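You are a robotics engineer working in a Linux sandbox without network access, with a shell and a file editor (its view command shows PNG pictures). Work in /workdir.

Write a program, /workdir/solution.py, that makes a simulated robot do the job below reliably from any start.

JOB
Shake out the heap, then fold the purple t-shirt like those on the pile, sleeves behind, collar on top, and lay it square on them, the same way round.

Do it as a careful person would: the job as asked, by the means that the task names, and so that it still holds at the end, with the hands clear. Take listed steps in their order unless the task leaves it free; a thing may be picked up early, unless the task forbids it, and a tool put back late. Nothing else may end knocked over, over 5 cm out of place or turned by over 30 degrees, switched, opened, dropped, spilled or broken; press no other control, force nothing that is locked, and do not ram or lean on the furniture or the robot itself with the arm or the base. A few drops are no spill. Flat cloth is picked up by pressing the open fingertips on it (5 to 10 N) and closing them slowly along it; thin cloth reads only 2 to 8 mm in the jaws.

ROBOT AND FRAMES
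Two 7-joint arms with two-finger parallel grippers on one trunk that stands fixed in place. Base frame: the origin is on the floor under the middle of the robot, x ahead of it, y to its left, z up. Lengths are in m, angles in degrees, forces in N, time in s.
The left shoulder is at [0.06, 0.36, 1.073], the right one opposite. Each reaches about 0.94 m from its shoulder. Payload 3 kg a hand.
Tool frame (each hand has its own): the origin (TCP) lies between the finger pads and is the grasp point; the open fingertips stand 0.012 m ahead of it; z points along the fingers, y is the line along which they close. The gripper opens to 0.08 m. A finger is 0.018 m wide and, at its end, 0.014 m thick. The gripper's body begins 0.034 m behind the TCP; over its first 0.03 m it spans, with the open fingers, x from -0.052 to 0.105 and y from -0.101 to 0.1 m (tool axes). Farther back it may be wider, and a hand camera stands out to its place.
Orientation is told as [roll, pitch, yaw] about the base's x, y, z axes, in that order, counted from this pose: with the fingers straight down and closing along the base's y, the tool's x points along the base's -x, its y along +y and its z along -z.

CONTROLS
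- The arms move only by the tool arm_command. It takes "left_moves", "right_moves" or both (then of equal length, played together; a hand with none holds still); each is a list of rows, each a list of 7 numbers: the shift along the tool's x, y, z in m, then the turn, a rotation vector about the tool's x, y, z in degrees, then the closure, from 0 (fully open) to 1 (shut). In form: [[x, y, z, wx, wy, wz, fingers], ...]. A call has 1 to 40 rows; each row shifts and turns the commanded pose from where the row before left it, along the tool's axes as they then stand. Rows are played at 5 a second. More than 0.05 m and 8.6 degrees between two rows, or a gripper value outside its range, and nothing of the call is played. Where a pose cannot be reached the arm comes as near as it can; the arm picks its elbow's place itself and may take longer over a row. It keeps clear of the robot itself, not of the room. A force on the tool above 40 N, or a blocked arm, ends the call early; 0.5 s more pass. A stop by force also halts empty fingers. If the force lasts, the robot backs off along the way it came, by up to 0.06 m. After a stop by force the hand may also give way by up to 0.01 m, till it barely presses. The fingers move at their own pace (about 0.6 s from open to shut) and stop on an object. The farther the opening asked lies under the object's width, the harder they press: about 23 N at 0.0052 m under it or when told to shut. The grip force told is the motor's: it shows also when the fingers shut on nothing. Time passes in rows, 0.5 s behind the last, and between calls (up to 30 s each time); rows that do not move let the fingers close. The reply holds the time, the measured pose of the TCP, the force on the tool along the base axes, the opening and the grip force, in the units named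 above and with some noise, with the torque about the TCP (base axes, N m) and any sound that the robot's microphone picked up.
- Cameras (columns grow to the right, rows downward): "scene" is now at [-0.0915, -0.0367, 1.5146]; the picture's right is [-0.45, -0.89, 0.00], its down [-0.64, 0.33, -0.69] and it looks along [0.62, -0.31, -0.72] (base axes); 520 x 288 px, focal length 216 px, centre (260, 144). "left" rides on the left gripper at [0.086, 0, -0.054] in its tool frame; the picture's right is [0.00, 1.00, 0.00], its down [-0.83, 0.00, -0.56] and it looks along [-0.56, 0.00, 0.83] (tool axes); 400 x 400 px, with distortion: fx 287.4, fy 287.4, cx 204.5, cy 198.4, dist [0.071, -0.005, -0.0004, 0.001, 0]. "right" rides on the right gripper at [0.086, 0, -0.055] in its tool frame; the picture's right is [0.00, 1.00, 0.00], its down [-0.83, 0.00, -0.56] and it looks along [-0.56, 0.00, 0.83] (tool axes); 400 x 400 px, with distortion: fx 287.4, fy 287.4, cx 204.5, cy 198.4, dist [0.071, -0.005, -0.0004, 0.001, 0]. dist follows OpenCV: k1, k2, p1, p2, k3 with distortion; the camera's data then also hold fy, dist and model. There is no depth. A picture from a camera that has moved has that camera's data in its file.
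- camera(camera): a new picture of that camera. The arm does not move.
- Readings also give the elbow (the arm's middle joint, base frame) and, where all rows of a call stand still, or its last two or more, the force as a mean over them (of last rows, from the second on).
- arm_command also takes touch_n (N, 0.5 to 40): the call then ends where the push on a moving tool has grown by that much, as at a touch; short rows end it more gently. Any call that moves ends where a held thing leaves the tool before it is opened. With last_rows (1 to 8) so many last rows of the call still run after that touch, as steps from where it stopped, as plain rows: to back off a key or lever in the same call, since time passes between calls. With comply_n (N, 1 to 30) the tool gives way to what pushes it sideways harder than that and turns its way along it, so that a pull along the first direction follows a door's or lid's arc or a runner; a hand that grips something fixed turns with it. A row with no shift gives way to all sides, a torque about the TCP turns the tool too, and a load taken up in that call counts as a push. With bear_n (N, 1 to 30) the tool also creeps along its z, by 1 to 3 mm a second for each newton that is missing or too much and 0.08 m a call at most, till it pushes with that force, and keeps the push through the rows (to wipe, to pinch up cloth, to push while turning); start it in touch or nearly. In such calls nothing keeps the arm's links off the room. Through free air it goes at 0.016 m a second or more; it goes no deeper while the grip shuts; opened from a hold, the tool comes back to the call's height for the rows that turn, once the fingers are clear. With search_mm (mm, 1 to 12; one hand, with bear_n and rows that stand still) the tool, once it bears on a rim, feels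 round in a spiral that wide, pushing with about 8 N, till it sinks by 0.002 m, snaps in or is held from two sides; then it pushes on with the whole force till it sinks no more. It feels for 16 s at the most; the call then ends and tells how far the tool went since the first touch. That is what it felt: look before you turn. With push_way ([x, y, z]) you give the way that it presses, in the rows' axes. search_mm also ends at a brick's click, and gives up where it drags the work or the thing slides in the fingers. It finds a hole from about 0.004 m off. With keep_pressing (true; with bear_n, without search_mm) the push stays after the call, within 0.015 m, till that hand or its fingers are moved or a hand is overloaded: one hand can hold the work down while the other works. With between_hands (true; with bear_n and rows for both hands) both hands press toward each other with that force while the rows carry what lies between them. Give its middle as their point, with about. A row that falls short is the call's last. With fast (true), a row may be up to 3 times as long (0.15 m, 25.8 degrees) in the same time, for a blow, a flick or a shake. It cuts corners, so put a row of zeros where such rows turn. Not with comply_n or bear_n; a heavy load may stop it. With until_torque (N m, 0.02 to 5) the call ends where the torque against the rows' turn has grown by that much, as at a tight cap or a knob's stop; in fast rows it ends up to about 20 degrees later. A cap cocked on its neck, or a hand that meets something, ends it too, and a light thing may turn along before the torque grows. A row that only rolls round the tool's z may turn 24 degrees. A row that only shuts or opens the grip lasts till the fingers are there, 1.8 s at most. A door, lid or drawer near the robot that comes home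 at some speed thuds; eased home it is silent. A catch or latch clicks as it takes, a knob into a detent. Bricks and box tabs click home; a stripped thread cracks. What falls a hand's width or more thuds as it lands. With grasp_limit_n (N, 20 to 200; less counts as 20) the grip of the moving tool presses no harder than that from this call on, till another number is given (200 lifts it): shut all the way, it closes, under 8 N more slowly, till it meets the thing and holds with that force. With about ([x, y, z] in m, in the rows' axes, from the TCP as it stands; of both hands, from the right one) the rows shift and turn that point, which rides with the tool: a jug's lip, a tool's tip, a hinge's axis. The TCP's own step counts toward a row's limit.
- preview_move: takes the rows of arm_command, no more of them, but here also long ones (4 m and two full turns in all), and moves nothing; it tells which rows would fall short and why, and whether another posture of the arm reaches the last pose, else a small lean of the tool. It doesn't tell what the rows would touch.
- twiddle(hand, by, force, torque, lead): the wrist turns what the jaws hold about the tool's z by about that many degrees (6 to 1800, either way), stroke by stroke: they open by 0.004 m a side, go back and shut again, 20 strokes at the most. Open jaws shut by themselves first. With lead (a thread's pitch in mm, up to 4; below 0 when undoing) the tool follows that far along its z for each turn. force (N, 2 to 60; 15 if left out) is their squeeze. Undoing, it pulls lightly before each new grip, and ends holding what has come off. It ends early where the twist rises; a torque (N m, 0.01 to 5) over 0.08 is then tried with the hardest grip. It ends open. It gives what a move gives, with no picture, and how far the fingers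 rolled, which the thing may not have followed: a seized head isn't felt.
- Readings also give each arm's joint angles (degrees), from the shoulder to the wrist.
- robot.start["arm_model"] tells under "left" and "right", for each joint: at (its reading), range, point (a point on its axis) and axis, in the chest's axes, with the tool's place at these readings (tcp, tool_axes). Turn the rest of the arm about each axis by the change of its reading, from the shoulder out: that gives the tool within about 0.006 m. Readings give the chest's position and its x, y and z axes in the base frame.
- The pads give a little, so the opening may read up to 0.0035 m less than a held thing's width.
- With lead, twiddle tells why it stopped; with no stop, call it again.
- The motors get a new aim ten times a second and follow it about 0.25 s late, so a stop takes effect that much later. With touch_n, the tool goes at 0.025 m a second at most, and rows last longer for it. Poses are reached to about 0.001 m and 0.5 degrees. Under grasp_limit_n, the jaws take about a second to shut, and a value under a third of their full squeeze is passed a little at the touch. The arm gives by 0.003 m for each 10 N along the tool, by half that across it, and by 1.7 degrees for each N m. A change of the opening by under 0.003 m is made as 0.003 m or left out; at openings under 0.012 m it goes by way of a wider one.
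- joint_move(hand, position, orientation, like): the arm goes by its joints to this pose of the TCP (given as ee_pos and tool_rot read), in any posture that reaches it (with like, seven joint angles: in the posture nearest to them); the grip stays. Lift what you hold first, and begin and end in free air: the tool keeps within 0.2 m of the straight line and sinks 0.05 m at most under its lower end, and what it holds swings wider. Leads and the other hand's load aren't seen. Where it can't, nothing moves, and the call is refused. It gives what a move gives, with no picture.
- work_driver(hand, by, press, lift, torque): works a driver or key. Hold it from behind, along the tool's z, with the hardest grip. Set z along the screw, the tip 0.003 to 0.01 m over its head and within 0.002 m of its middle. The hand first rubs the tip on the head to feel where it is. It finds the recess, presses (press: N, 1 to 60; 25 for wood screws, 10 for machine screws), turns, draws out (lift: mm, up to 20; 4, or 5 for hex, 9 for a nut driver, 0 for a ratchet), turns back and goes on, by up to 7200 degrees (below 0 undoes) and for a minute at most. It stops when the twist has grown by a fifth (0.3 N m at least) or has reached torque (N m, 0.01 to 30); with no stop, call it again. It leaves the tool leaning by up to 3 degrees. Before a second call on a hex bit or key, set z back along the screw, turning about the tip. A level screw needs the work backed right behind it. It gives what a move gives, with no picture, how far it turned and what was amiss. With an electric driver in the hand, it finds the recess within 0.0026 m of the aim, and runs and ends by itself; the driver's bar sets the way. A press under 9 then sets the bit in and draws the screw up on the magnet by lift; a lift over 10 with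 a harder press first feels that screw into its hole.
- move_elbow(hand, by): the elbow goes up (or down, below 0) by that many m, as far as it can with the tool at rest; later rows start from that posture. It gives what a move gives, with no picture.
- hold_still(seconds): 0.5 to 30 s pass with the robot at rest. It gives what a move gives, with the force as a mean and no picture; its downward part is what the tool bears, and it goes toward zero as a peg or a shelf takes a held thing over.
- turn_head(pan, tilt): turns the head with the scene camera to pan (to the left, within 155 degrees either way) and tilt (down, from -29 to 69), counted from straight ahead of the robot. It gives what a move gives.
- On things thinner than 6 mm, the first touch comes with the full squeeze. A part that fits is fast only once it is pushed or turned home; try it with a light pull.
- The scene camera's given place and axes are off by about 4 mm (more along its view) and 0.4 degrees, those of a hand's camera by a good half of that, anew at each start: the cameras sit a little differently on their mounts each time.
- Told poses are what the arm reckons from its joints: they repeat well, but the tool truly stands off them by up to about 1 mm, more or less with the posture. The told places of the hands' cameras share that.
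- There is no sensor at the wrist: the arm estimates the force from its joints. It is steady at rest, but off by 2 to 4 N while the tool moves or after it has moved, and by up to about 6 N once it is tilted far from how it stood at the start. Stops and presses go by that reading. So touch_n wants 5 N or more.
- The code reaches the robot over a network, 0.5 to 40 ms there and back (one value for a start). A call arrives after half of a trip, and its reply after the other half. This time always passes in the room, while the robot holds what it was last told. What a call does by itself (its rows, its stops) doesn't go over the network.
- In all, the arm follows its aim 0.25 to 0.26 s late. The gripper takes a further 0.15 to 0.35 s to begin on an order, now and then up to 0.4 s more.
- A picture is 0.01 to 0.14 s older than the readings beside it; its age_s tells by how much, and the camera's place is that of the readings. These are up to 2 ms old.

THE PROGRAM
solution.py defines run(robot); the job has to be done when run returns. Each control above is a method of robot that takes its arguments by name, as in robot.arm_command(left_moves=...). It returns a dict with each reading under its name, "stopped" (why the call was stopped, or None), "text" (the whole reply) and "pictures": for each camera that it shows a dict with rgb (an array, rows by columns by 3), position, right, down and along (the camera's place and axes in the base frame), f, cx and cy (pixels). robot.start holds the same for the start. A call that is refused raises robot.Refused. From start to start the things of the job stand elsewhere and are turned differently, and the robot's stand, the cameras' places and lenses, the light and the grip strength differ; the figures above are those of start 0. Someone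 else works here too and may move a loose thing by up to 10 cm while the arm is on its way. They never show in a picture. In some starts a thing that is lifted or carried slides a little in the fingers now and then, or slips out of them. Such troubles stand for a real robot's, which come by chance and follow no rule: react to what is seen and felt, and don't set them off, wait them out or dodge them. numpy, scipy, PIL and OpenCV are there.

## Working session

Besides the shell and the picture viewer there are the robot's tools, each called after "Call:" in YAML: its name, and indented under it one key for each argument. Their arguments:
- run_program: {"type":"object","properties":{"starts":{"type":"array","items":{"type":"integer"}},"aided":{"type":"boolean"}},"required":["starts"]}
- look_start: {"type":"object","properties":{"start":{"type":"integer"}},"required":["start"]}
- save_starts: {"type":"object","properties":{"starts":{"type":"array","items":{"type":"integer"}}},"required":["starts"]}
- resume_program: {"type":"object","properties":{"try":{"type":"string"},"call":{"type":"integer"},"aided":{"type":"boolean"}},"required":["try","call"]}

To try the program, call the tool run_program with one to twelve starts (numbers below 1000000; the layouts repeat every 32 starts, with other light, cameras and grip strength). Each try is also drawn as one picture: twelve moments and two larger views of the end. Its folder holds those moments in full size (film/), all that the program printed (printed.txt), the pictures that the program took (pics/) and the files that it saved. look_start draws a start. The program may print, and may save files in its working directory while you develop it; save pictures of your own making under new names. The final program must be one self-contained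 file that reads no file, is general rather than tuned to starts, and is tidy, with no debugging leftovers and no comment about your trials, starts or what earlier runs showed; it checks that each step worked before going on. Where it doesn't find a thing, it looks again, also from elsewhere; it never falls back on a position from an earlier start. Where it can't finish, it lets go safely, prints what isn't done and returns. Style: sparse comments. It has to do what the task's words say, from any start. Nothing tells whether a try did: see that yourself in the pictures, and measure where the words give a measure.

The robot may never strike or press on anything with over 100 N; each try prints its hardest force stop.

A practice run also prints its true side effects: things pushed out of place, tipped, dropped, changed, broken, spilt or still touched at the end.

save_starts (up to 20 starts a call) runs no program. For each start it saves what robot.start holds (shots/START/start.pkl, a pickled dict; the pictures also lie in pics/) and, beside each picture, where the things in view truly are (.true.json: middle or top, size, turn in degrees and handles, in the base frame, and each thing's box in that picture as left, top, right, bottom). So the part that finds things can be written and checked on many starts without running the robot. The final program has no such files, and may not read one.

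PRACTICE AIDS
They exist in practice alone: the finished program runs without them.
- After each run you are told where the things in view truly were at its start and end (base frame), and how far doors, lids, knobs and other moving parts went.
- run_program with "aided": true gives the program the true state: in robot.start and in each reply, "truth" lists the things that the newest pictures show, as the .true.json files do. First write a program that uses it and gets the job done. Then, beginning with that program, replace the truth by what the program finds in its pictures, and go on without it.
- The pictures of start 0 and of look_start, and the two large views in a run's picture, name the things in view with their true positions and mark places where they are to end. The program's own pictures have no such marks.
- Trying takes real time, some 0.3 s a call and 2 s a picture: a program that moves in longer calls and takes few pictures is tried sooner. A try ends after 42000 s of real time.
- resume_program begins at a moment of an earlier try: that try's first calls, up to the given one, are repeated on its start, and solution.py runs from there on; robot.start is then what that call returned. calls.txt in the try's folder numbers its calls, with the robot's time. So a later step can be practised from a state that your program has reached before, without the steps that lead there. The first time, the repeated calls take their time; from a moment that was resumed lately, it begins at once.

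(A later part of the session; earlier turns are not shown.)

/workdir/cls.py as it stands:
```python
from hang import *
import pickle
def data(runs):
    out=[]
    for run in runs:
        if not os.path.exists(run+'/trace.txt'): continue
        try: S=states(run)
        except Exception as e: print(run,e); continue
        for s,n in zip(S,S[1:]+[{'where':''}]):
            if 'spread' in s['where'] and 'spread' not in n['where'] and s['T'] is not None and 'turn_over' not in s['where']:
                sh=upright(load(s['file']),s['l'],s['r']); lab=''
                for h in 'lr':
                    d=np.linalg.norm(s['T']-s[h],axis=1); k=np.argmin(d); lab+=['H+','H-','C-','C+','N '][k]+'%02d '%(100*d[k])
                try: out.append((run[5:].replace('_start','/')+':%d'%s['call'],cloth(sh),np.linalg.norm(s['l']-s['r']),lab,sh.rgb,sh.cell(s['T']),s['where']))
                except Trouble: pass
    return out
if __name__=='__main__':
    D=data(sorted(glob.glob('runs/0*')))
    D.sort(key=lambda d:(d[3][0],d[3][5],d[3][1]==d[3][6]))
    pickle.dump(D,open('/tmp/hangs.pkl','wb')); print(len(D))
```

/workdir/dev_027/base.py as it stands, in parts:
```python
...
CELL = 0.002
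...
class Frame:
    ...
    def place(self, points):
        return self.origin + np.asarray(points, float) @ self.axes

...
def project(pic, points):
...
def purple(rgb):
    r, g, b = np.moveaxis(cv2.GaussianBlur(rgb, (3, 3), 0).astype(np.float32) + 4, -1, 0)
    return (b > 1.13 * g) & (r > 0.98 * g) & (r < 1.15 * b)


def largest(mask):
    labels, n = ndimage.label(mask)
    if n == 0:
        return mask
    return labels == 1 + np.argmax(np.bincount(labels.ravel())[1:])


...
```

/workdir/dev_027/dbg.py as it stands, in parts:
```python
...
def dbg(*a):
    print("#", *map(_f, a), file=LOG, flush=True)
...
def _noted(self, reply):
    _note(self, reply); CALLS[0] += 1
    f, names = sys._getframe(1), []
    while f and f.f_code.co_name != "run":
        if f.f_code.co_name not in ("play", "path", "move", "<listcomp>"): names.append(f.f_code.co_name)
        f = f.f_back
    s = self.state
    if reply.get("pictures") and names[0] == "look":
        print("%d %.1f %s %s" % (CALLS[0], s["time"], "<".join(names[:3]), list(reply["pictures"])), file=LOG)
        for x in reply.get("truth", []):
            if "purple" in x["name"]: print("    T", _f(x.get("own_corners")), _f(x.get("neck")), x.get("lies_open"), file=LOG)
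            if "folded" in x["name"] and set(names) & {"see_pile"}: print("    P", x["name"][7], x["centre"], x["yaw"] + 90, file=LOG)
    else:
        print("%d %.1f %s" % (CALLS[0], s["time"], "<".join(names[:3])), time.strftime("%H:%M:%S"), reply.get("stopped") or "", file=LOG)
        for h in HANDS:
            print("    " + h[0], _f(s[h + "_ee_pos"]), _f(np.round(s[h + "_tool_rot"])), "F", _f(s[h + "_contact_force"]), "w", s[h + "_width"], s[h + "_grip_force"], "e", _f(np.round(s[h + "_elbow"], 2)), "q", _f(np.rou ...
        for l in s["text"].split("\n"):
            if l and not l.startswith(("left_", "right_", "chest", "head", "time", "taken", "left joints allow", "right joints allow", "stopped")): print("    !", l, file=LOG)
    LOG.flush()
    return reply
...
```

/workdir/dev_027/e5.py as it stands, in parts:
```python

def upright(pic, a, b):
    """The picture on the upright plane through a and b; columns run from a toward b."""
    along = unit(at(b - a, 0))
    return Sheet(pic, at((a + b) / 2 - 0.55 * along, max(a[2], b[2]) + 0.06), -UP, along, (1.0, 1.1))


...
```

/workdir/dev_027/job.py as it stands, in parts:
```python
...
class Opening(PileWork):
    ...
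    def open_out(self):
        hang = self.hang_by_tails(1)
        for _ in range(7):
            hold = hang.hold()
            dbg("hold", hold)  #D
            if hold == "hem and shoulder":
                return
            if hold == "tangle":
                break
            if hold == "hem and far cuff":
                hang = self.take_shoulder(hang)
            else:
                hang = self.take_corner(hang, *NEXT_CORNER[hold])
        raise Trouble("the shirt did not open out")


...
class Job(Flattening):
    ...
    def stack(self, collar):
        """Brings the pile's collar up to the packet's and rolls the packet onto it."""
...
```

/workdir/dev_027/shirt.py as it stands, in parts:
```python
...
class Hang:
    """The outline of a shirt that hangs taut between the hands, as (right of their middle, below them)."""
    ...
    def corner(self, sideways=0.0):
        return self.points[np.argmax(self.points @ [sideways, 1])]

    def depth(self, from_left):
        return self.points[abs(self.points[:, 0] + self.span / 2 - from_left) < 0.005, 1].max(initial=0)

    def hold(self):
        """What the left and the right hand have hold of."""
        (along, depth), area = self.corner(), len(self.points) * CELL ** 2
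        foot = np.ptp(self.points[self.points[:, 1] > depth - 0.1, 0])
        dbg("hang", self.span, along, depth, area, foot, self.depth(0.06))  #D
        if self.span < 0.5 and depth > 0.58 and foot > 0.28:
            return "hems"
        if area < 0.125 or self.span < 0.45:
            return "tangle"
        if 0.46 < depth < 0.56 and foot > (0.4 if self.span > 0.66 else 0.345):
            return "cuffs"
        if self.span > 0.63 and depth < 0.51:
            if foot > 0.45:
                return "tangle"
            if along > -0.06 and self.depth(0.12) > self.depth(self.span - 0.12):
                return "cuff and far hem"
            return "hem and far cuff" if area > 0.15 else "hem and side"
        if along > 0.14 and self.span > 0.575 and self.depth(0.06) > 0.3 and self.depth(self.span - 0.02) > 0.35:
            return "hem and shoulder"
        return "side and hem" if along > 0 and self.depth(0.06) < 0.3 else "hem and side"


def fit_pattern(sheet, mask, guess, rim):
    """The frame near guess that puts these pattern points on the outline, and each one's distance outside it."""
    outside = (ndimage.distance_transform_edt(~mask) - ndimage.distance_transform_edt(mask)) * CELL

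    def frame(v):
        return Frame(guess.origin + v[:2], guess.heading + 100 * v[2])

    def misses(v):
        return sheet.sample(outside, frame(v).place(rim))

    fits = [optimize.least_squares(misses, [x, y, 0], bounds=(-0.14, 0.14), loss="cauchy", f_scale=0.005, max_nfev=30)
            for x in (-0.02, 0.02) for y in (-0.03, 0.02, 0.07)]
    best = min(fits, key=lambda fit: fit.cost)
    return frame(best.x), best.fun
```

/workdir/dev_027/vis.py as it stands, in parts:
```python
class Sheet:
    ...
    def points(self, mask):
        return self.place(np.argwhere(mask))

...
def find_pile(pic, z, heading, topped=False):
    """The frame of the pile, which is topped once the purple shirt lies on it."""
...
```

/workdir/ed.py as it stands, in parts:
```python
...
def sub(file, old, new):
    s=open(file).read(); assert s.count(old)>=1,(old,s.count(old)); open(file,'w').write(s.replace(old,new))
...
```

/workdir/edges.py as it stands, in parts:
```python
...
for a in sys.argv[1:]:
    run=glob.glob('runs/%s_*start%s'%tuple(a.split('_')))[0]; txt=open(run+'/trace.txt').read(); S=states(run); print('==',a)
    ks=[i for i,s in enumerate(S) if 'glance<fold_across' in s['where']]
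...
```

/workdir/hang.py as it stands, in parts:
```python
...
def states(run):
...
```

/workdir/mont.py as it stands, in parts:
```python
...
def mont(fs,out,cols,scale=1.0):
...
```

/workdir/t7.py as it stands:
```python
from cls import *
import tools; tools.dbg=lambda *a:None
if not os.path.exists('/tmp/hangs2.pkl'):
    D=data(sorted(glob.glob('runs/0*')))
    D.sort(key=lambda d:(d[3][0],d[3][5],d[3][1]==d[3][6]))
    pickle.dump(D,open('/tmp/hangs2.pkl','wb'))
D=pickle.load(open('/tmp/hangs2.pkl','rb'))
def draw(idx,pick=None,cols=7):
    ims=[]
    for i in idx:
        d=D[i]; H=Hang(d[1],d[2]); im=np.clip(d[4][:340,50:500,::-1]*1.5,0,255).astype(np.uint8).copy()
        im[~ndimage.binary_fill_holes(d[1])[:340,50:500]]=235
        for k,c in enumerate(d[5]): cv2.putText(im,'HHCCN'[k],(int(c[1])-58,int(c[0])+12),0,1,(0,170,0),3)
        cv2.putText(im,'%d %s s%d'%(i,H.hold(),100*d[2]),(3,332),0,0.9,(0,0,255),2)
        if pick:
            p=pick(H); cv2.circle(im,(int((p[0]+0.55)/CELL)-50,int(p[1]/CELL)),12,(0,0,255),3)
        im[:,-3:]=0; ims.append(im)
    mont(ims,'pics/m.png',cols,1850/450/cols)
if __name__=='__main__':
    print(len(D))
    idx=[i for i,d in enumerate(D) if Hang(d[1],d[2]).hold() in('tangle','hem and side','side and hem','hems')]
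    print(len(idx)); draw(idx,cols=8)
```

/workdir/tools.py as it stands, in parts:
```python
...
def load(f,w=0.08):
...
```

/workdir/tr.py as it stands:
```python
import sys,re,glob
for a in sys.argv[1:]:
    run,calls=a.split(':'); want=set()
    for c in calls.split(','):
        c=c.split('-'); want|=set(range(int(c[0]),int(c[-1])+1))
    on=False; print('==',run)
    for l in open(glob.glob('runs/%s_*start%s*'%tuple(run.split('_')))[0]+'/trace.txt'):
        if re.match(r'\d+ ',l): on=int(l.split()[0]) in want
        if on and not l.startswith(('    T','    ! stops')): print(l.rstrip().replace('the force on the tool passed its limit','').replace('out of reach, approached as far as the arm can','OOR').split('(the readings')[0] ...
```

View /workdir/pics/m.png

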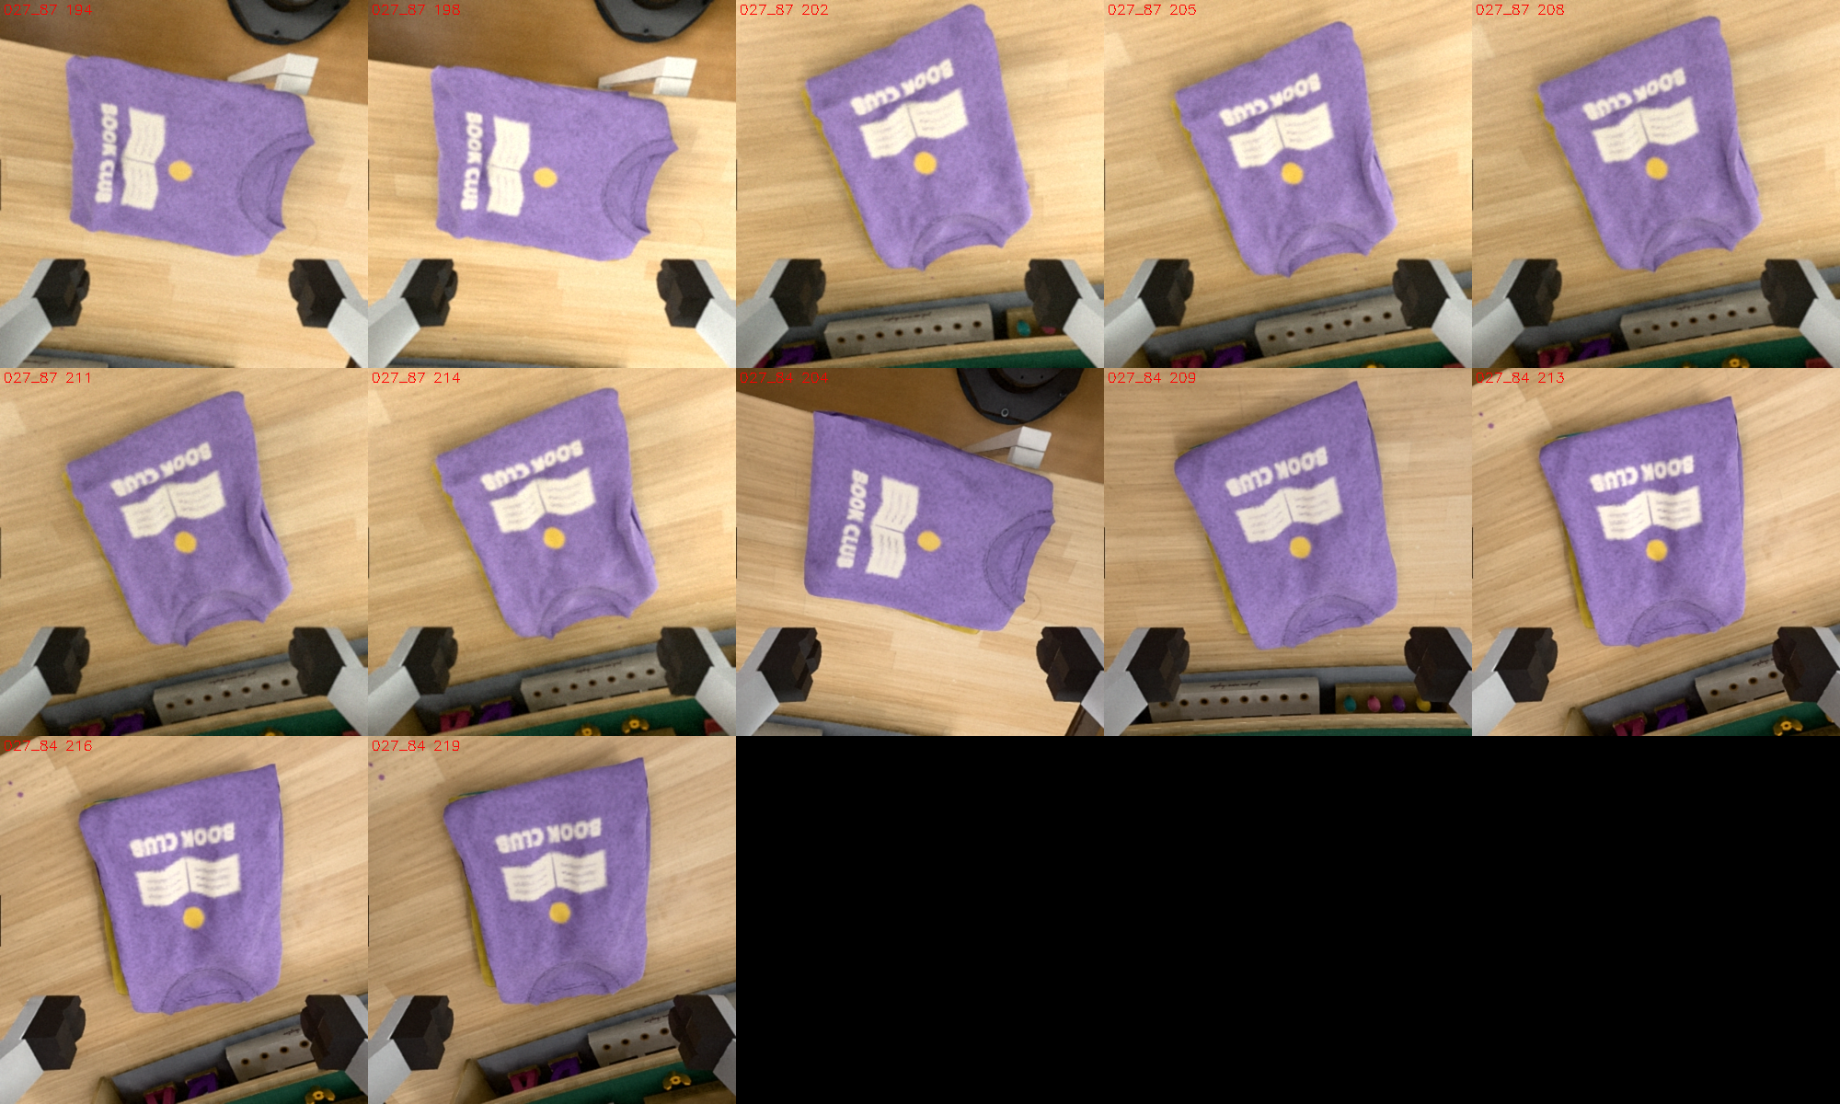

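```bash
cd /workdir && cat > res.py <<'E'
from hang import *
import tools; tools.dbg=lambda *a:None
# res.py 027_84 ... : pile before, shirt just laid, shirt at the end, all in the pile's frame
def crop(pic,F,z,res=0.001):
    U,V=np.meshgrid(np.arange(0.24,-0.24,-res),np.arange(-0.2,0.2,res),indexing='ij')
    P=np.dstack([F.place(np.stack([U,V],-1)),U*0+z]); uv=project(pic,P).astype(np.float32)
    return cv2.remap(pic['rgb'],uv[...,0],uv[...,1],cv2.INTER_CUBIC)
def cont(m): return max(cv2.findContours(m.astype(np.uint8),cv2.RETR_EXTERNAL,cv2.CHAIN_APPROX_NONE)[0],key=len)
def ext(m):
    r,c=np.nonzero(m); return np.array([c.min()-200,c.max()-200,240-r.max(),240-r.min()])
def mid(m):
    rows=[np.nonzero(x)[0] for x in m[120:380]]; cols=[np.nonzero(x)[0] for x in m.T[100:300]]
    return np.round([np.median([x[0] for x in rows if len(x)])-200,np.median([x[-1] for x in rows if len(x)])-200,240-np.median([x[-1] for x in cols if len(x)]),240-np.median([x[0] for x in cols if len(x)])])
ims=[]
for a in sys.argv[1:]:
    run=glob.glob('runs/%s_*start%s'%tuple(a.split('_')))[0]; S=states(run)
    J=[i for i,s in enumerate(S) if 'judge' in s['where']]
    if not J: print(a,'no judge'); continue
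    j=J[-1]; top=S[j]['top']; b=[s for s in S[:j] if 'see_pile' in s['where']][-1]
    pic=load(b['file']); F=find_pile(pic,top+0.036,90); im0=crop(pic,F,top+0.036)
    r,g,bl=np.moveaxis(im0.astype(float)+8,-1,0); y=np.log(g/bl); y0=np.percentile(y,85)
    ym=largest(ndimage.binary_opening(ndimage.binary_fill_holes((y>y0-0.3)&(r>0.9*g)&(r<1.4*g)),iterations=5))
    im1=crop(load(S[j]['file']),F,top+0.045); m1=largest(ndimage.binary_fill_holes(purple(im1)))
    pic=load(S[-1]['file']); G=find_pile(pic,top+0.045,0,True) or F; im2=crop(pic,G,top+0.045); m2=largest(ndimage.binary_fill_holes(purple(im2)))
    print(a,'(left right fold collar) pile',ext(ym),'| shirt extreme',ext(m1)-ext(ym),'median',mid(m1)-mid(ym),'| size',np.diff(ext(ym))[::2],np.diff(ext(m1))[::2],'end',np.diff(ext(m2))[::2])
    for im in (im0,im1): cv2.drawContours(im,[cont(ym)],0,(255,0,0),1)
    cv2.putText(im0,a,(3,470),0,0.7,(255,0,0),2)
    ims+=[x[...,::-1].copy() for x in (im0,im1,im2)]
mont(ims,'pics/m.png',6 if len(ims)>6 else 3,0.76 if len(ims)>6 else 1.2)
E
python3 res.py 027_84 027_87 026_46 026_61
```

```text
027_84 (left right fold collar) pile [-138  138 -175  177] | shirt extreme [-18   7 -26  21] median [-19.  -7. -10.  19.] | size [276 352] [301 399] end [293 385]
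027_87 (left right fold collar) pile [-137  137 -175  177] | shirt extreme [-16  -4 -21   4] median [-14.  -8.  -9.   2.] | size [274 352] [286 377] end [280 365]
026_46 (left right fold collar) pile [-200  139 -179  178] | shirt extreme [ 35  11 -37  18] median [-17.   6. -19.  23.] | size [339 357] [315 412] end [305 409]
026_61 (left right fold collar) pile [-137  138 -175  179] | shirt extreme [-17  32 -35   2] median [-14.  19. -28.   7.] | size [275 354] [324 391] end [310 377]
```

View /workdir/pics/m.png

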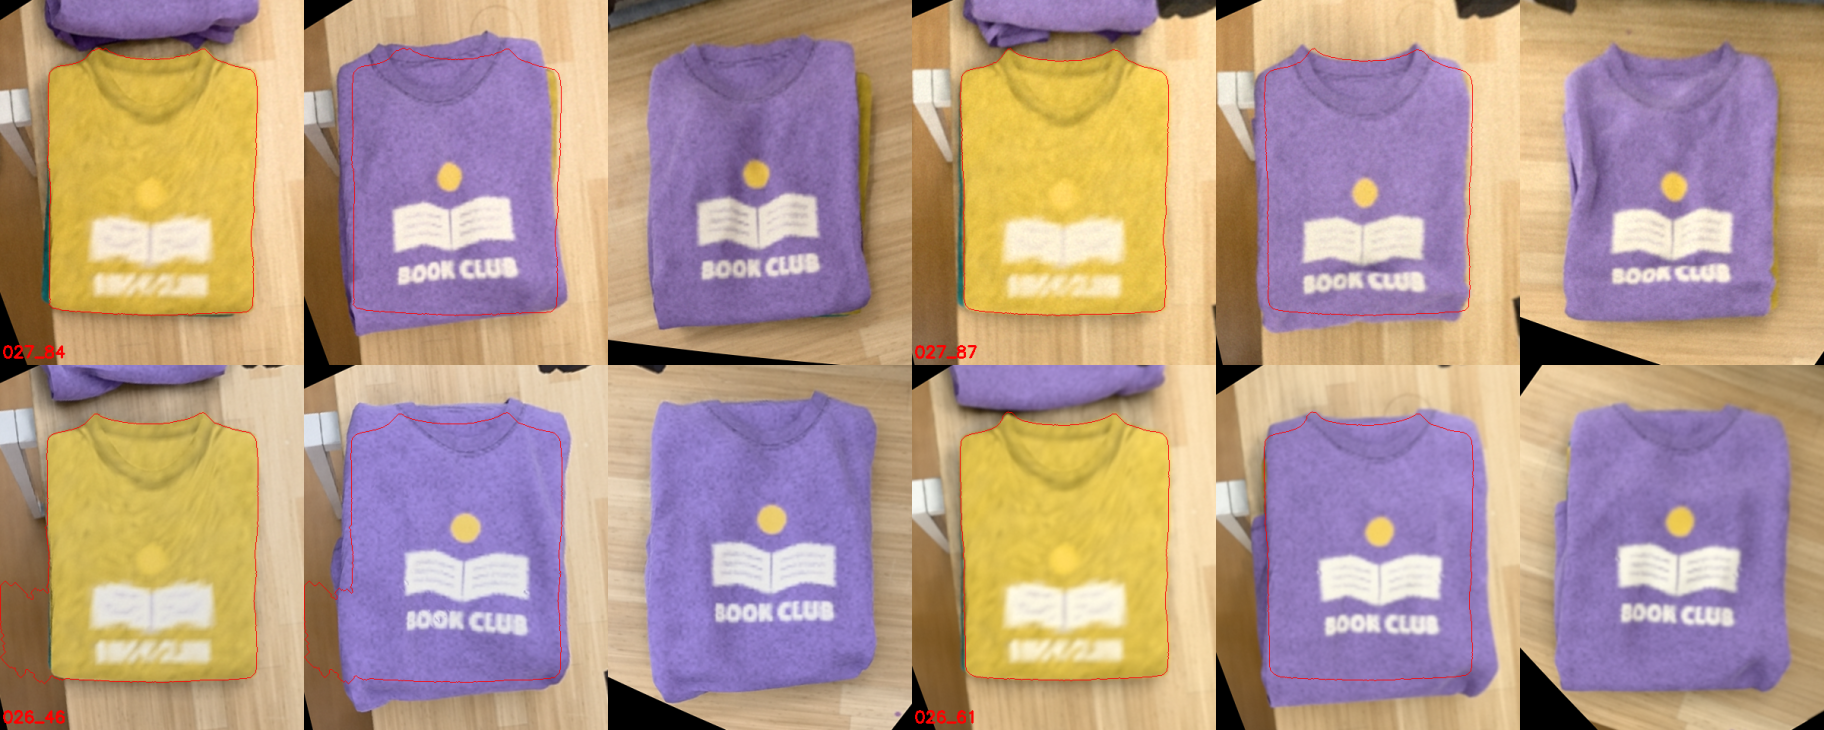

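```bash
cd /workdir && python3 - <<'E'
from tools import *
ims=[]
for r,cs in (('027_start84',(137,149,196)),('027_start87',(135,146,186))):
    for c in cs:
        im=cv2.imread('runs/%s/v%03d.jpg'%(r,c)); x0={0:150,1:190,2:90}[cs.index(c)]
        w=400 if c==cs[0] else 240
        ims.append(cv2.resize(im[175:385,x0:x0+w],None,fx=2.1,fy=2.1,interpolation=cv2.INTER_CUBIC))
cv2.imwrite('pics/m.png',np.vstack([np.hstack(ims[:3]),np.hstack(ims[3:])]))
E
python3 tr.py 027_84:197-201 027_87:187-191 | cut -c1-200
```

```text
== 027_84
197 383.6 pinch<take_end<stack 12:24:20
    l [0.4766,0.0149,0.7756] [0,-12,-62] F [-0.7,-0.6,1.5] w 0.0399 0.2 e [0.25,0.23,1.31] q [33,30,7,134,10,6,-33]
    r [0.7295,-0.0026,0.7746] [-0,-0,66] F [-0.9,1.4,1.5] w 0.0399 0.2 e [0.36,-0.26,1.14] q [12,65,26,66,-29,55,-26]
198 387.3 grip<pinch<take_end 12:25:32
    l [0.4775,0.0145,0.7678] [0,-12,-62] F [0.6,0.6,5.2] w 0.0048 6.7 e [0.25,0.23,1.3] q [33,31,7,133,10,5,-34]
    r [0.7289,-0.0026,0.7662] [0,-0,66] F [-3.4,1.1,4.5] w 0.0027 8.0 e [0.37,-0.26,1.13] q [12,66,26,65,-29,55,-26]
# corners Frame([0.5912,-0.0221],-3.9) [[-0.1153,-0.0285],[0.1352,-0.0293]]
199 391.4 stack<fold<persist 12:26:52
    l [0.4439,-0.3715,0.8163] [-0,-18,-63] F [0.7,-0.2,-0.4] w 0.0044 5.4 e [0.21,0.08,1.14] q [63,63,-1,63,2,36,-2]
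    r [0.6933,-0.388,0.815] [-0,-18,67] F [-2.4,2.4,-1.5] w 0.0025 7.8 e [0.29,-0.52,1.25] q [-46,46,42,112,-22,30,-62]
200 393.2 release<stack<fold 12:27:24
    l [0.4455,-0.3711,0.8945] [-0,-18,-63] F [-0.2,-1.2,-1.3] w 0.0405 0.1 e [0.2,0.09,1.19] q [64,55,-3,65,4,42,-3]
    r [0.693,-0.3881,0.8942] [-0,-18,67] F [-1.8,0.3,-2] w 0.0405 0.0 e [0.25,-0.51,1.29] q [-52,37,49,113,-17,37,-64]
201 396.6 judge<fold<persist 12:27:27
    l [0.4292,0.2632,1.04] [-0,-0,-50] F [-1.1,0.2,0.4] w 0.0775 0.1 e [0.01,0.43,1.39] q [35,-29,-20,151,-11,57,-26]
    r [0.5237,-0.2335,1.122] [-0,16,15] F [-0.4,0.9,-0.4] w 0.08 0.1 e [0.11,-0.3,1.39] q [-55,-10,66,113,8,87,-7]
== 027_87
187 355.7 pinch<take_end<stack 12:21:57
    l [0.4918,-0.0177,0.7753] [-0,-12,-55] F [0.6,0.4,5.9] w 0.04 0.0 e [0.24,0.2,1.29] q [41,33,1,127,15,9,-28]
    r [0.7158,-0.0099,0.7743] [0,0,72] F [-0.5,-3,4.3] w 0.04 0.2 e [0.36,-0.28,1.15] q [8,63,29,72,-32,54,-30]
188 359.3 grip<pinch<take_end 12:23:08
    l [0.4917,-0.0172,0.7725] [0,-12,-56] F [3.7,0.6,3.9] w 0.0047 24.4 e [0.24,0.2,1.29] q [41,33,1,127,15,8,-28]
    r [0.7141,-0.0095,0.7712] [0,-0,73] F [-4,-1.7,6] w 0.0044 8.5 e [0.37,-0.28,1.15] q [8,63,29,72,-32,53,-30]
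# corners Frame([0.604,-0.0431],2.4) [[-0.1087,-0.0297],[0.1133,-0.0284]]
189 363.4 stack<fold<persist 12:24:23
    l [0.4986,-0.4041,0.8556] [-2,-45,-57] F [1.8,2,-0.9] w 0.0044 24.3 e [0.21,0.07,1.12] q [62,67,-3,62,7,6,-2]
    r [0.7198,-0.3992,0.8157] [-0,-18,72] F [-1.8,-0.4,1.7] w 0.0039 6.7 e [0.3,-0.52,1.23] q [-46,50,43,104,-24,36,-68]
190 365.2 release<stack<fold 12:24:54
    l [0.4985,-0.4044,0.9338] [-2,-45,-57] F [1,0.8,0.7] w 0.0395 0.1 e [0.21,0.09,1.17] q [63,58,-4,67,7,10,-2]
    r [0.7202,-0.3991,0.8956] [-0,-18,72] F [-0.4,-0.8,-2.3] w 0.04 0.0 e [0.27,-0.52,1.27] q [-51,43,50,105,-20,43,-68]
191 368.8 judge<fold<persist 12:24:58
    l [0.4546,0.2502,1.042] [0,-0,-50] F [-1.4,-0.1,-0.8] w 0.0777 0.0 e [0.02,0.39,1.4] q [25,-22,-9,146,-4,56,-31]
    r [0.5501,-0.2503,1.121] [-0,15,12] F [0.6,-0.4,-2] w 0.0798 0.1 e [0.14,-0.34,1.39] q [-45,-0,57,109,0,87,0]
```

View /workdir/pics/m.png

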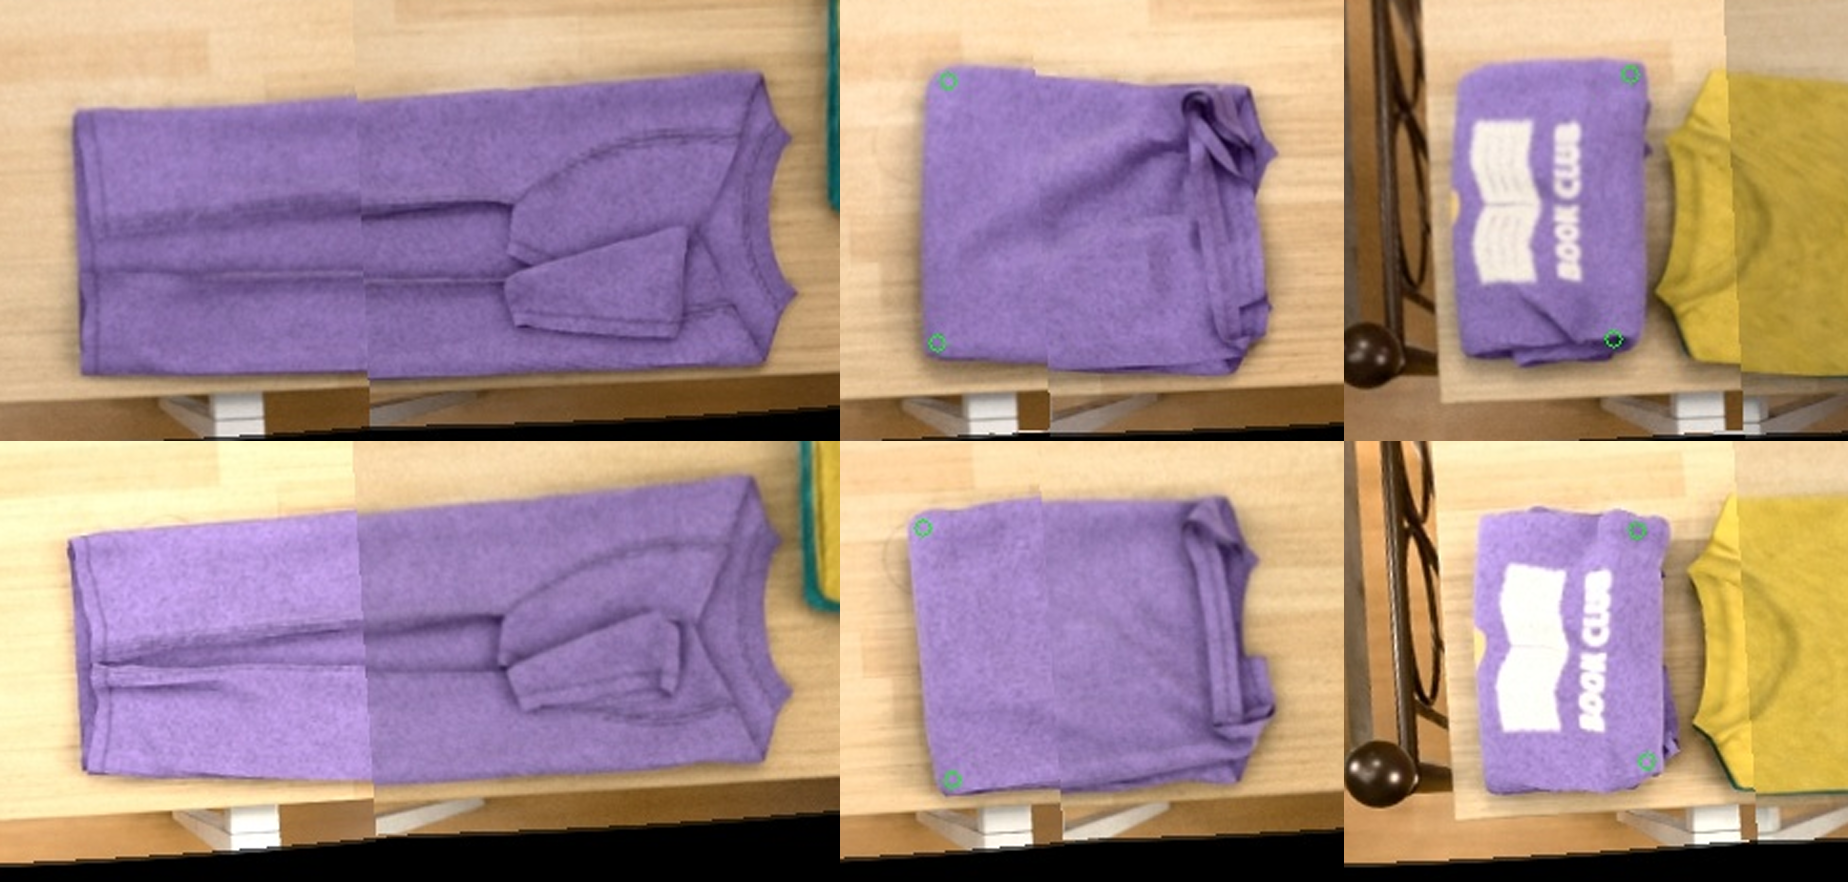

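```bash
cd /workdir && for r in 027_start84 027_start87 026_start46 026_start61; do echo == $r; awk '/^# side/{f=1} /^[0-9]/{c=$1;w=$3} f&&/^# (box|berth|drawn|corners|judge)/{print c,$0} f&&/    T /&&(w~/overview|glance|judge/){print c,w,$3} f&&/    P y/{p=$0} /^# pile/{q=$0} /^# judge/{print p,q}' runs/$r/trace.txt | uniq -f2 | cut -c1-160; done
```

```text
== 027_start84
136 look<view<overview [0.601,-0.584,0.74]
137 # box Frame([0.5811,-0.2623],2.3) [0.2806,0.6823]
138 look<glance<fold_across [0.601,-0.584,0.74]
141 # corners Frame([0.5814,-0.2498],2.3) [[-0.1181,-0.3145],[0.1181,-0.3136]]
143 look<glance<fold_across [0.596,-0.309,0.74]
143 # drawn 0.3856 [-0.1303,0.1304] [-0.1262,0.1399]
148 look<view<overview [0.59,-0.321,0.74]
149 # box Frame([0.5894,-0.1737],-2.4) [0.2866,0.3352]
151 # corners Frame([0.5897,-0.1612],-3.9) [[-0.1248,-0.1311],[0.1233,-0.1378]]
153 look<glance<double_back [0.597,0.008,0.74]
153 # drawn 0.2065
158 look<view<overview [0.598,-0.002,0.74]
159 # box Frame([0.5977,0.0729],1.4) [0.2905,0.1887]
159 # berth Frame([0.5922,-0.0222],-3.9) 0 Frame([0.5787,-0.2228],86.1)
195 look<view<overview [0.598,-0.002,0.74]
196 # box Frame([0.598,0.074],0.0) [0.292,0.188]
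198 # corners Frame([0.5912,-0.0221],-3.9) [[-0.1153,-0.0285],[0.1352,-0.0293]]
202 look<view<judge [0.57,-0.036,0.782]
202 # judge [0.0131,0.0018,-0.0101,0.0127] [0.0157,0.0114,0.001,0.0235] True
    P y [0.584, -0.211, 0.767] 86.0 # pile Frame([0.5783,-0.2176],86.5) [0.3482,0.2739]
== 027_start87
134 look<view<overview [0.636,-0.583,0.742]
135 # box Frame([0.6087,-0.2593],4.3) [0.2718,0.6782]
136 look<glance<fold_across [0.636,-0.583,0.742]
139 # corners Frame([0.6137,-0.2464],3.1) [[-0.1107,-0.3122],[0.1113,-0.3134]]
141 look<glance<fold_across [0.619,-0.309,0.742]
141 # drawn 0.3863 [-0.1322,0.1219] [-0.1328,0.1212]
145 look<view<overview [0.62,-0.316,0.742]
146 # box Frame([0.6085,-0.1699],4.0) [0.2831,0.3361]
148 # corners Frame([0.6049,-0.1576],2.4) [[-0.1216,-0.1269],[0.1174,-0.1447]]
150 look<glance<double_back [0.61,-0.006,0.742]
150 # drawn 0.2134
156 look<view<overview [0.608,-0.018,0.742]
157 # box Frame([0.6021,0.0511],2.5) [0.2711,0.1878]
157 # berth Frame([0.604,-0.0428],2.4) 2 Frame([0.6058,-0.2438],90.4)
185 look<view<overview [0.608,-0.018,0.742]
186 # box Frame([0.6013,0.0508],2.5) [0.2728,0.1878]
188 # corners Frame([0.604,-0.0431],2.4) [[-0.1087,-0.0297],[0.1133,-0.0284]]
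192 look<view<judge [0.592,-0.079,0.781]
192 # judge [0.0066,-0.018,-0.0157,0.0105] [0.0113,-0.0056,-0.0118,0.0186] True
    P y [0.608, -0.238, 0.77] 91.0 # pile Frame([0.6053,-0.239],91.7) [0.3465,0.2718]
== 026_start46
129 look<view<overview [0.668,-0.578,0.742]
130 # box Frame([0.6226,-0.2637],8.5) [0.2909,0.6809]
131 look<glance<fold_across [0.668,-0.578,0.742]
134 # corners Frame([0.6264,-0.2505],7.4) [[-0.1135,-0.3116],[0.1108,-0.3149]]
136 look<glance<fold_across [0.635,-0.322,0.741]
136 # drawn 0.4028 [-0.1138,0.1615] [-0.1166,0.1656]
141 look<view<overview [0.635,-0.339,0.743]
142 # box Frame([0.6163,-0.186],5.8) [0.292,0.3552]
144 # corners Frame([0.6179,-0.1732],5.3) [[-0.1278,-0.1357],[0.1266,-0.1501]]
146 look<glance<double_back [0.605,0.011,0.743]
146 # drawn 0.1829
151 look<view<overview [0.603,0.01,0.741]
152 # box Frame([0.5975,0.0664],5.5) [0.3147,0.2207]
152 # berth Frame([0.6097,-0.0435],5.3) 6 Frame([0.6084,-0.2465],89.3)
182 look<view<overview [0.603,0.01,0.741]
183 # box Frame([0.5983,0.0681],6.6) [0.3159,0.2197]
185 # corners Frame([0.6106,-0.0435],5.3) [[-0.1179,-0.0125],[0.107,-0.0336]]
189 look<view<judge [0.611,-0.048,0.762]
189 # judge [[0.021,0.002],[0.005,0.036]] 0.8863 True
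    P y [0.612, -0.241, 0.768] 90.0 # pile Frame([0.606,-0.247],90.0) [0.35,0.272]
== 026_start61
129 look<view<overview [0.521,-0.667,0.744]
130 # box Frame([0.5555,-0.3448],-5.7) [0.2876,0.6842]
131 look<glance<fold_across [0.521,-0.667,0.744]
134 # corners Frame([0.5611,-0.3328],-5.9) [[-0.1223,-0.3159],[0.1235,-0.3112]]
136 look<glance<fold_across [0.557,-0.419,0.744]
136 # drawn 0.4188 [-0.1356,0.1349] [-0.1247,0.1431]
141 look<view<overview [0.548,-0.429,0.744]
142 # box Frame([0.5823,-0.2717],-9.6) [0.3052,0.3575]
145 # corners Frame([0.5826,-0.2591],-10.7) [[-0.1357,-0.1444],[0.1283,-0.1474]]
147 look<glance<double_back [0.634,-0.074,0.744]
147 # drawn 0.2144
152 look<view<overview [0.632,-0.08,0.744]
153 # box Frame([0.6318,-0.0063],-9.2) [0.3238,0.2173]
153 # berth Frame([0.6188,-0.1159],-10.7) 3 Frame([0.5713,-0.3132],76.3)
197 look<view<overview [0.632,-0.08,0.744]
198 # box Frame([0.6312,-0.007],-9.6) [0.3238,0.2182]
200 # corners Frame([0.6186,-0.1169],-10.7) [[-0.134,-0.0164],[0.1274,-0.023]]
204 look<view<judge [0.617,-0.135,0.762]
204 # judge [[0.0115,-0.0121],[0.0262,0.0294]] 0.8757 True
    P y [0.573, -0.306, 0.772] 77.0 # pile Frame([0.5694,-0.3102],76.6) [0.3476,0.2726]
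```

```bash
cd /workdir && cat ed.py && cat > /tmp/e.py <<'E'
from ed import *
s=open(S).read()
a=s.index('    def hold(self):'); b=s.index('def fit_pattern')
s=s[:a]+'''    def hold(self):
        """What the left and the right hand have hold of."""
        (along, depth), area = self.corner(), len(self.points) * CELL ** 2
        foot = np.ptp(self.points[self.points[:, 1] > depth - 0.1, 0])
        dbg("hang", self.span, along, depth, area, foot, self.depth(0.06))  #D
        if area < 0.125 or self.span < 0.45:
            return "unknown"
        if 0.46 < depth < 0.56 and foot > (0.4 if self.span > 0.66 else 0.345):
            return "cuffs"
        if self.span > 0.63 and depth < 0.51 and foot < 0.45:
            if along > -0.06 and self.depth(0.12) > self.depth(self.span - 0.12):
                return "cuff and far hem"
            return "hem and far cuff" if area > 0.15 else "unknown"
        if depth < 0.48 or along < -0.05 or self.depth(0.06) < 0.3:
            return "unknown"
        return "hem and shoulder" if along > 0.14 and self.span > 0.575 and self.depth(self.span - 0.02) > 0.35 else "hem and side"

    def sleeve_side(self):
        """How far to the right a cuff is to be sought: it hangs lowest, or else nearer to its hand than the hem's corner does."""
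        if self.corner()[1] > 0.47:
            return 0.0
        return min((-0.8, 0.8), key=lambda side: np.linalg.norm(self.corner(side) - [np.sign(side) * self.span / 2, 0]))


'''+s[b:]
a=s.index('NEXT_CORNER'); b=s.index('def upright')
s=s[:a]+'NEXT_CORNER = {"cuffs": ("left", -0.8), "cuff and far hem": ("right", 0.2), "hem and side": ("right", 0.0)}\n\n\n'+s[b:]
open(S,'w').write(s)
E
PYTHONPATH=. python3 /tmp/e.py && python3 - <<'E'
from t7 import *
idx=[i for i,d in enumerate(D) if Hang(d[1],d[2]).hold()=='unknown']
print(len(idx)); draw(idx,lambda H:H.corner(H.sleeve_side()),cols=9)
E
```

```text
def swap(file, start, end, text):
    s=open(file).read(); a=s.index(start); b=s.index(end,a+1) if end else len(s)
    open(file,'w').write(s[:a]+text+s[b:])
def sub(file, old, new):
    s=open(file).read(); assert s.count(old)>=1,(old,s.count(old)); open(file,'w').write(s.replace(old,new))
J,B,V,S='dev/job.py','dev/base.py','dev/vis.py','dev/shirt.py'
49
```

View /workdir/pics/m.png

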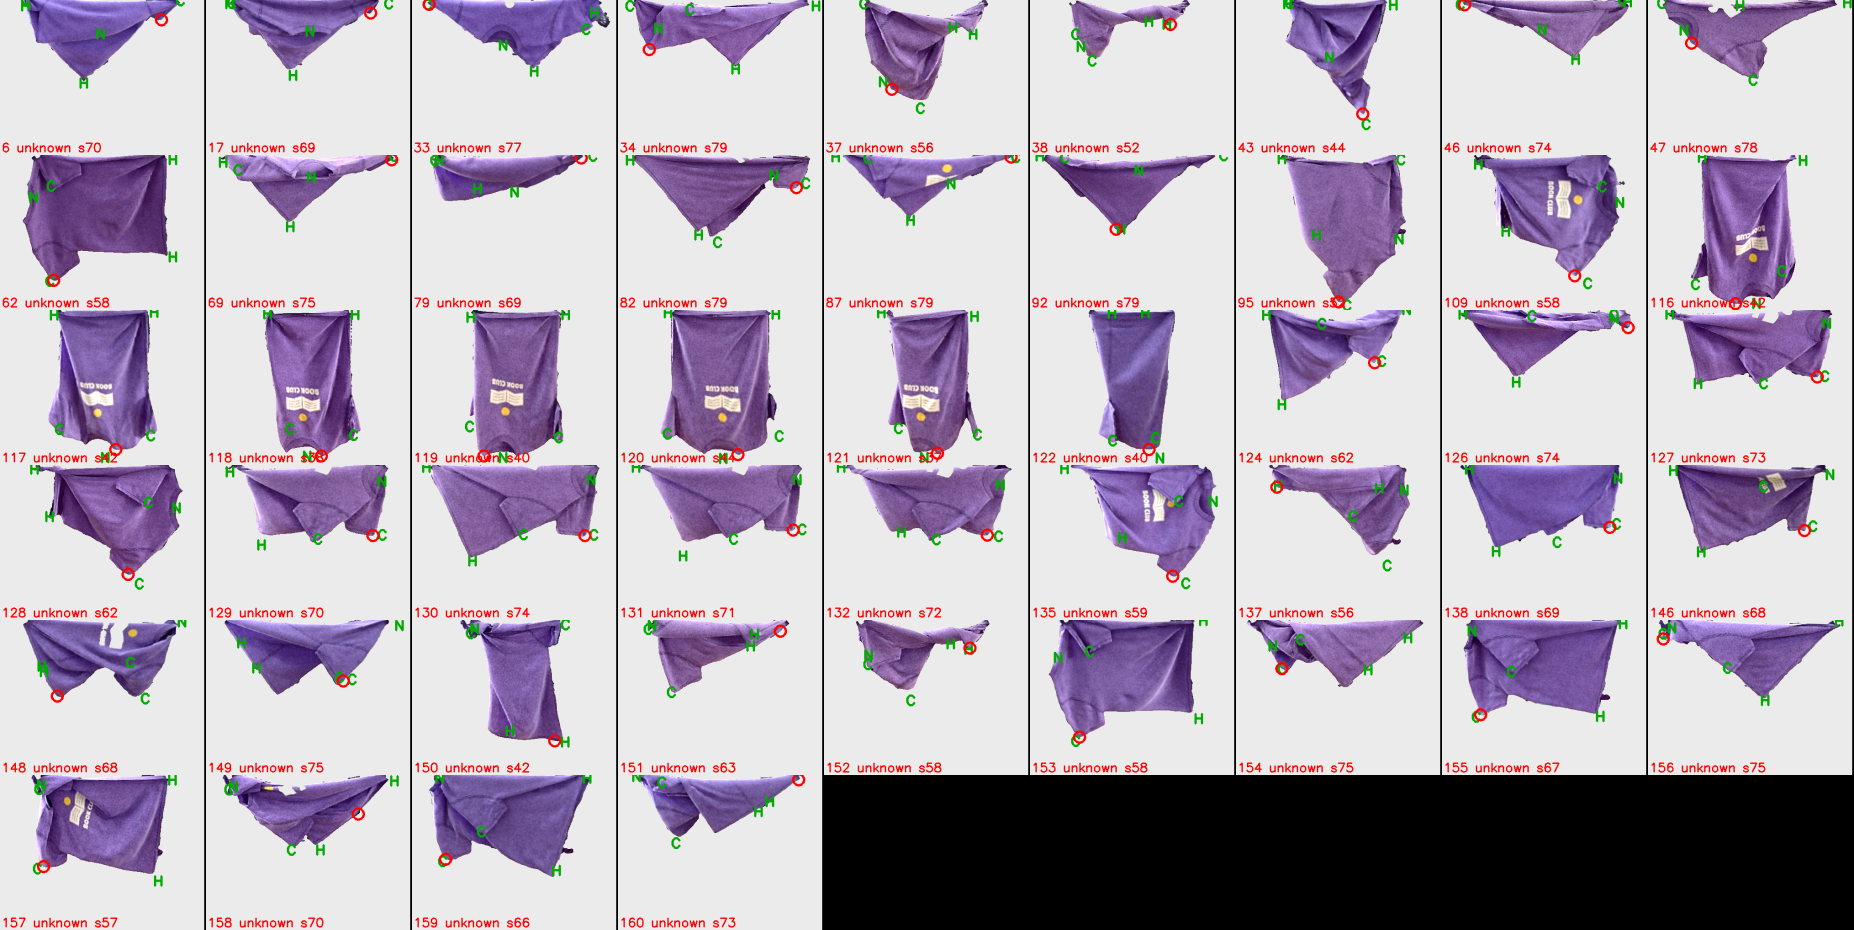

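```bash
cd /workdir && cat > /tmp/e.py <<'E'
from ed import *
sub(S,'''        return self.points[np.argmax(self.points @ [sideways, 1])]
''','''        low = self.points[self.points[:, 1] > 0.55 * self.points[:, 1].max()]
        return low[np.argmax(low @ [sideways, 1])]
''')
sub(S,'min((-0.8, 0.8)','min((-0.6, 0.6)')
E
PYTHONPATH=. python3 /tmp/e.py && python3 - <<'E'
from t7 import *
idx=[i for i,d in enumerate(D) if Hang(d[1],d[2]).hold()=='unknown' and Hang(d[1],d[2]).corner()[1]<0.5]
for k in ('hem and far cuff','cuff and far hem','hem and shoulder'): idx+=[i for i,d in enumerate(D) if Hang(d[1],d[2]).hold()==k]
print(len(idx)); draw(idx,lambda H:H.corner(H.sleeve_side() if H.hold()=='unknown' else 0.2),cols=10)
E
```

```text
105
```

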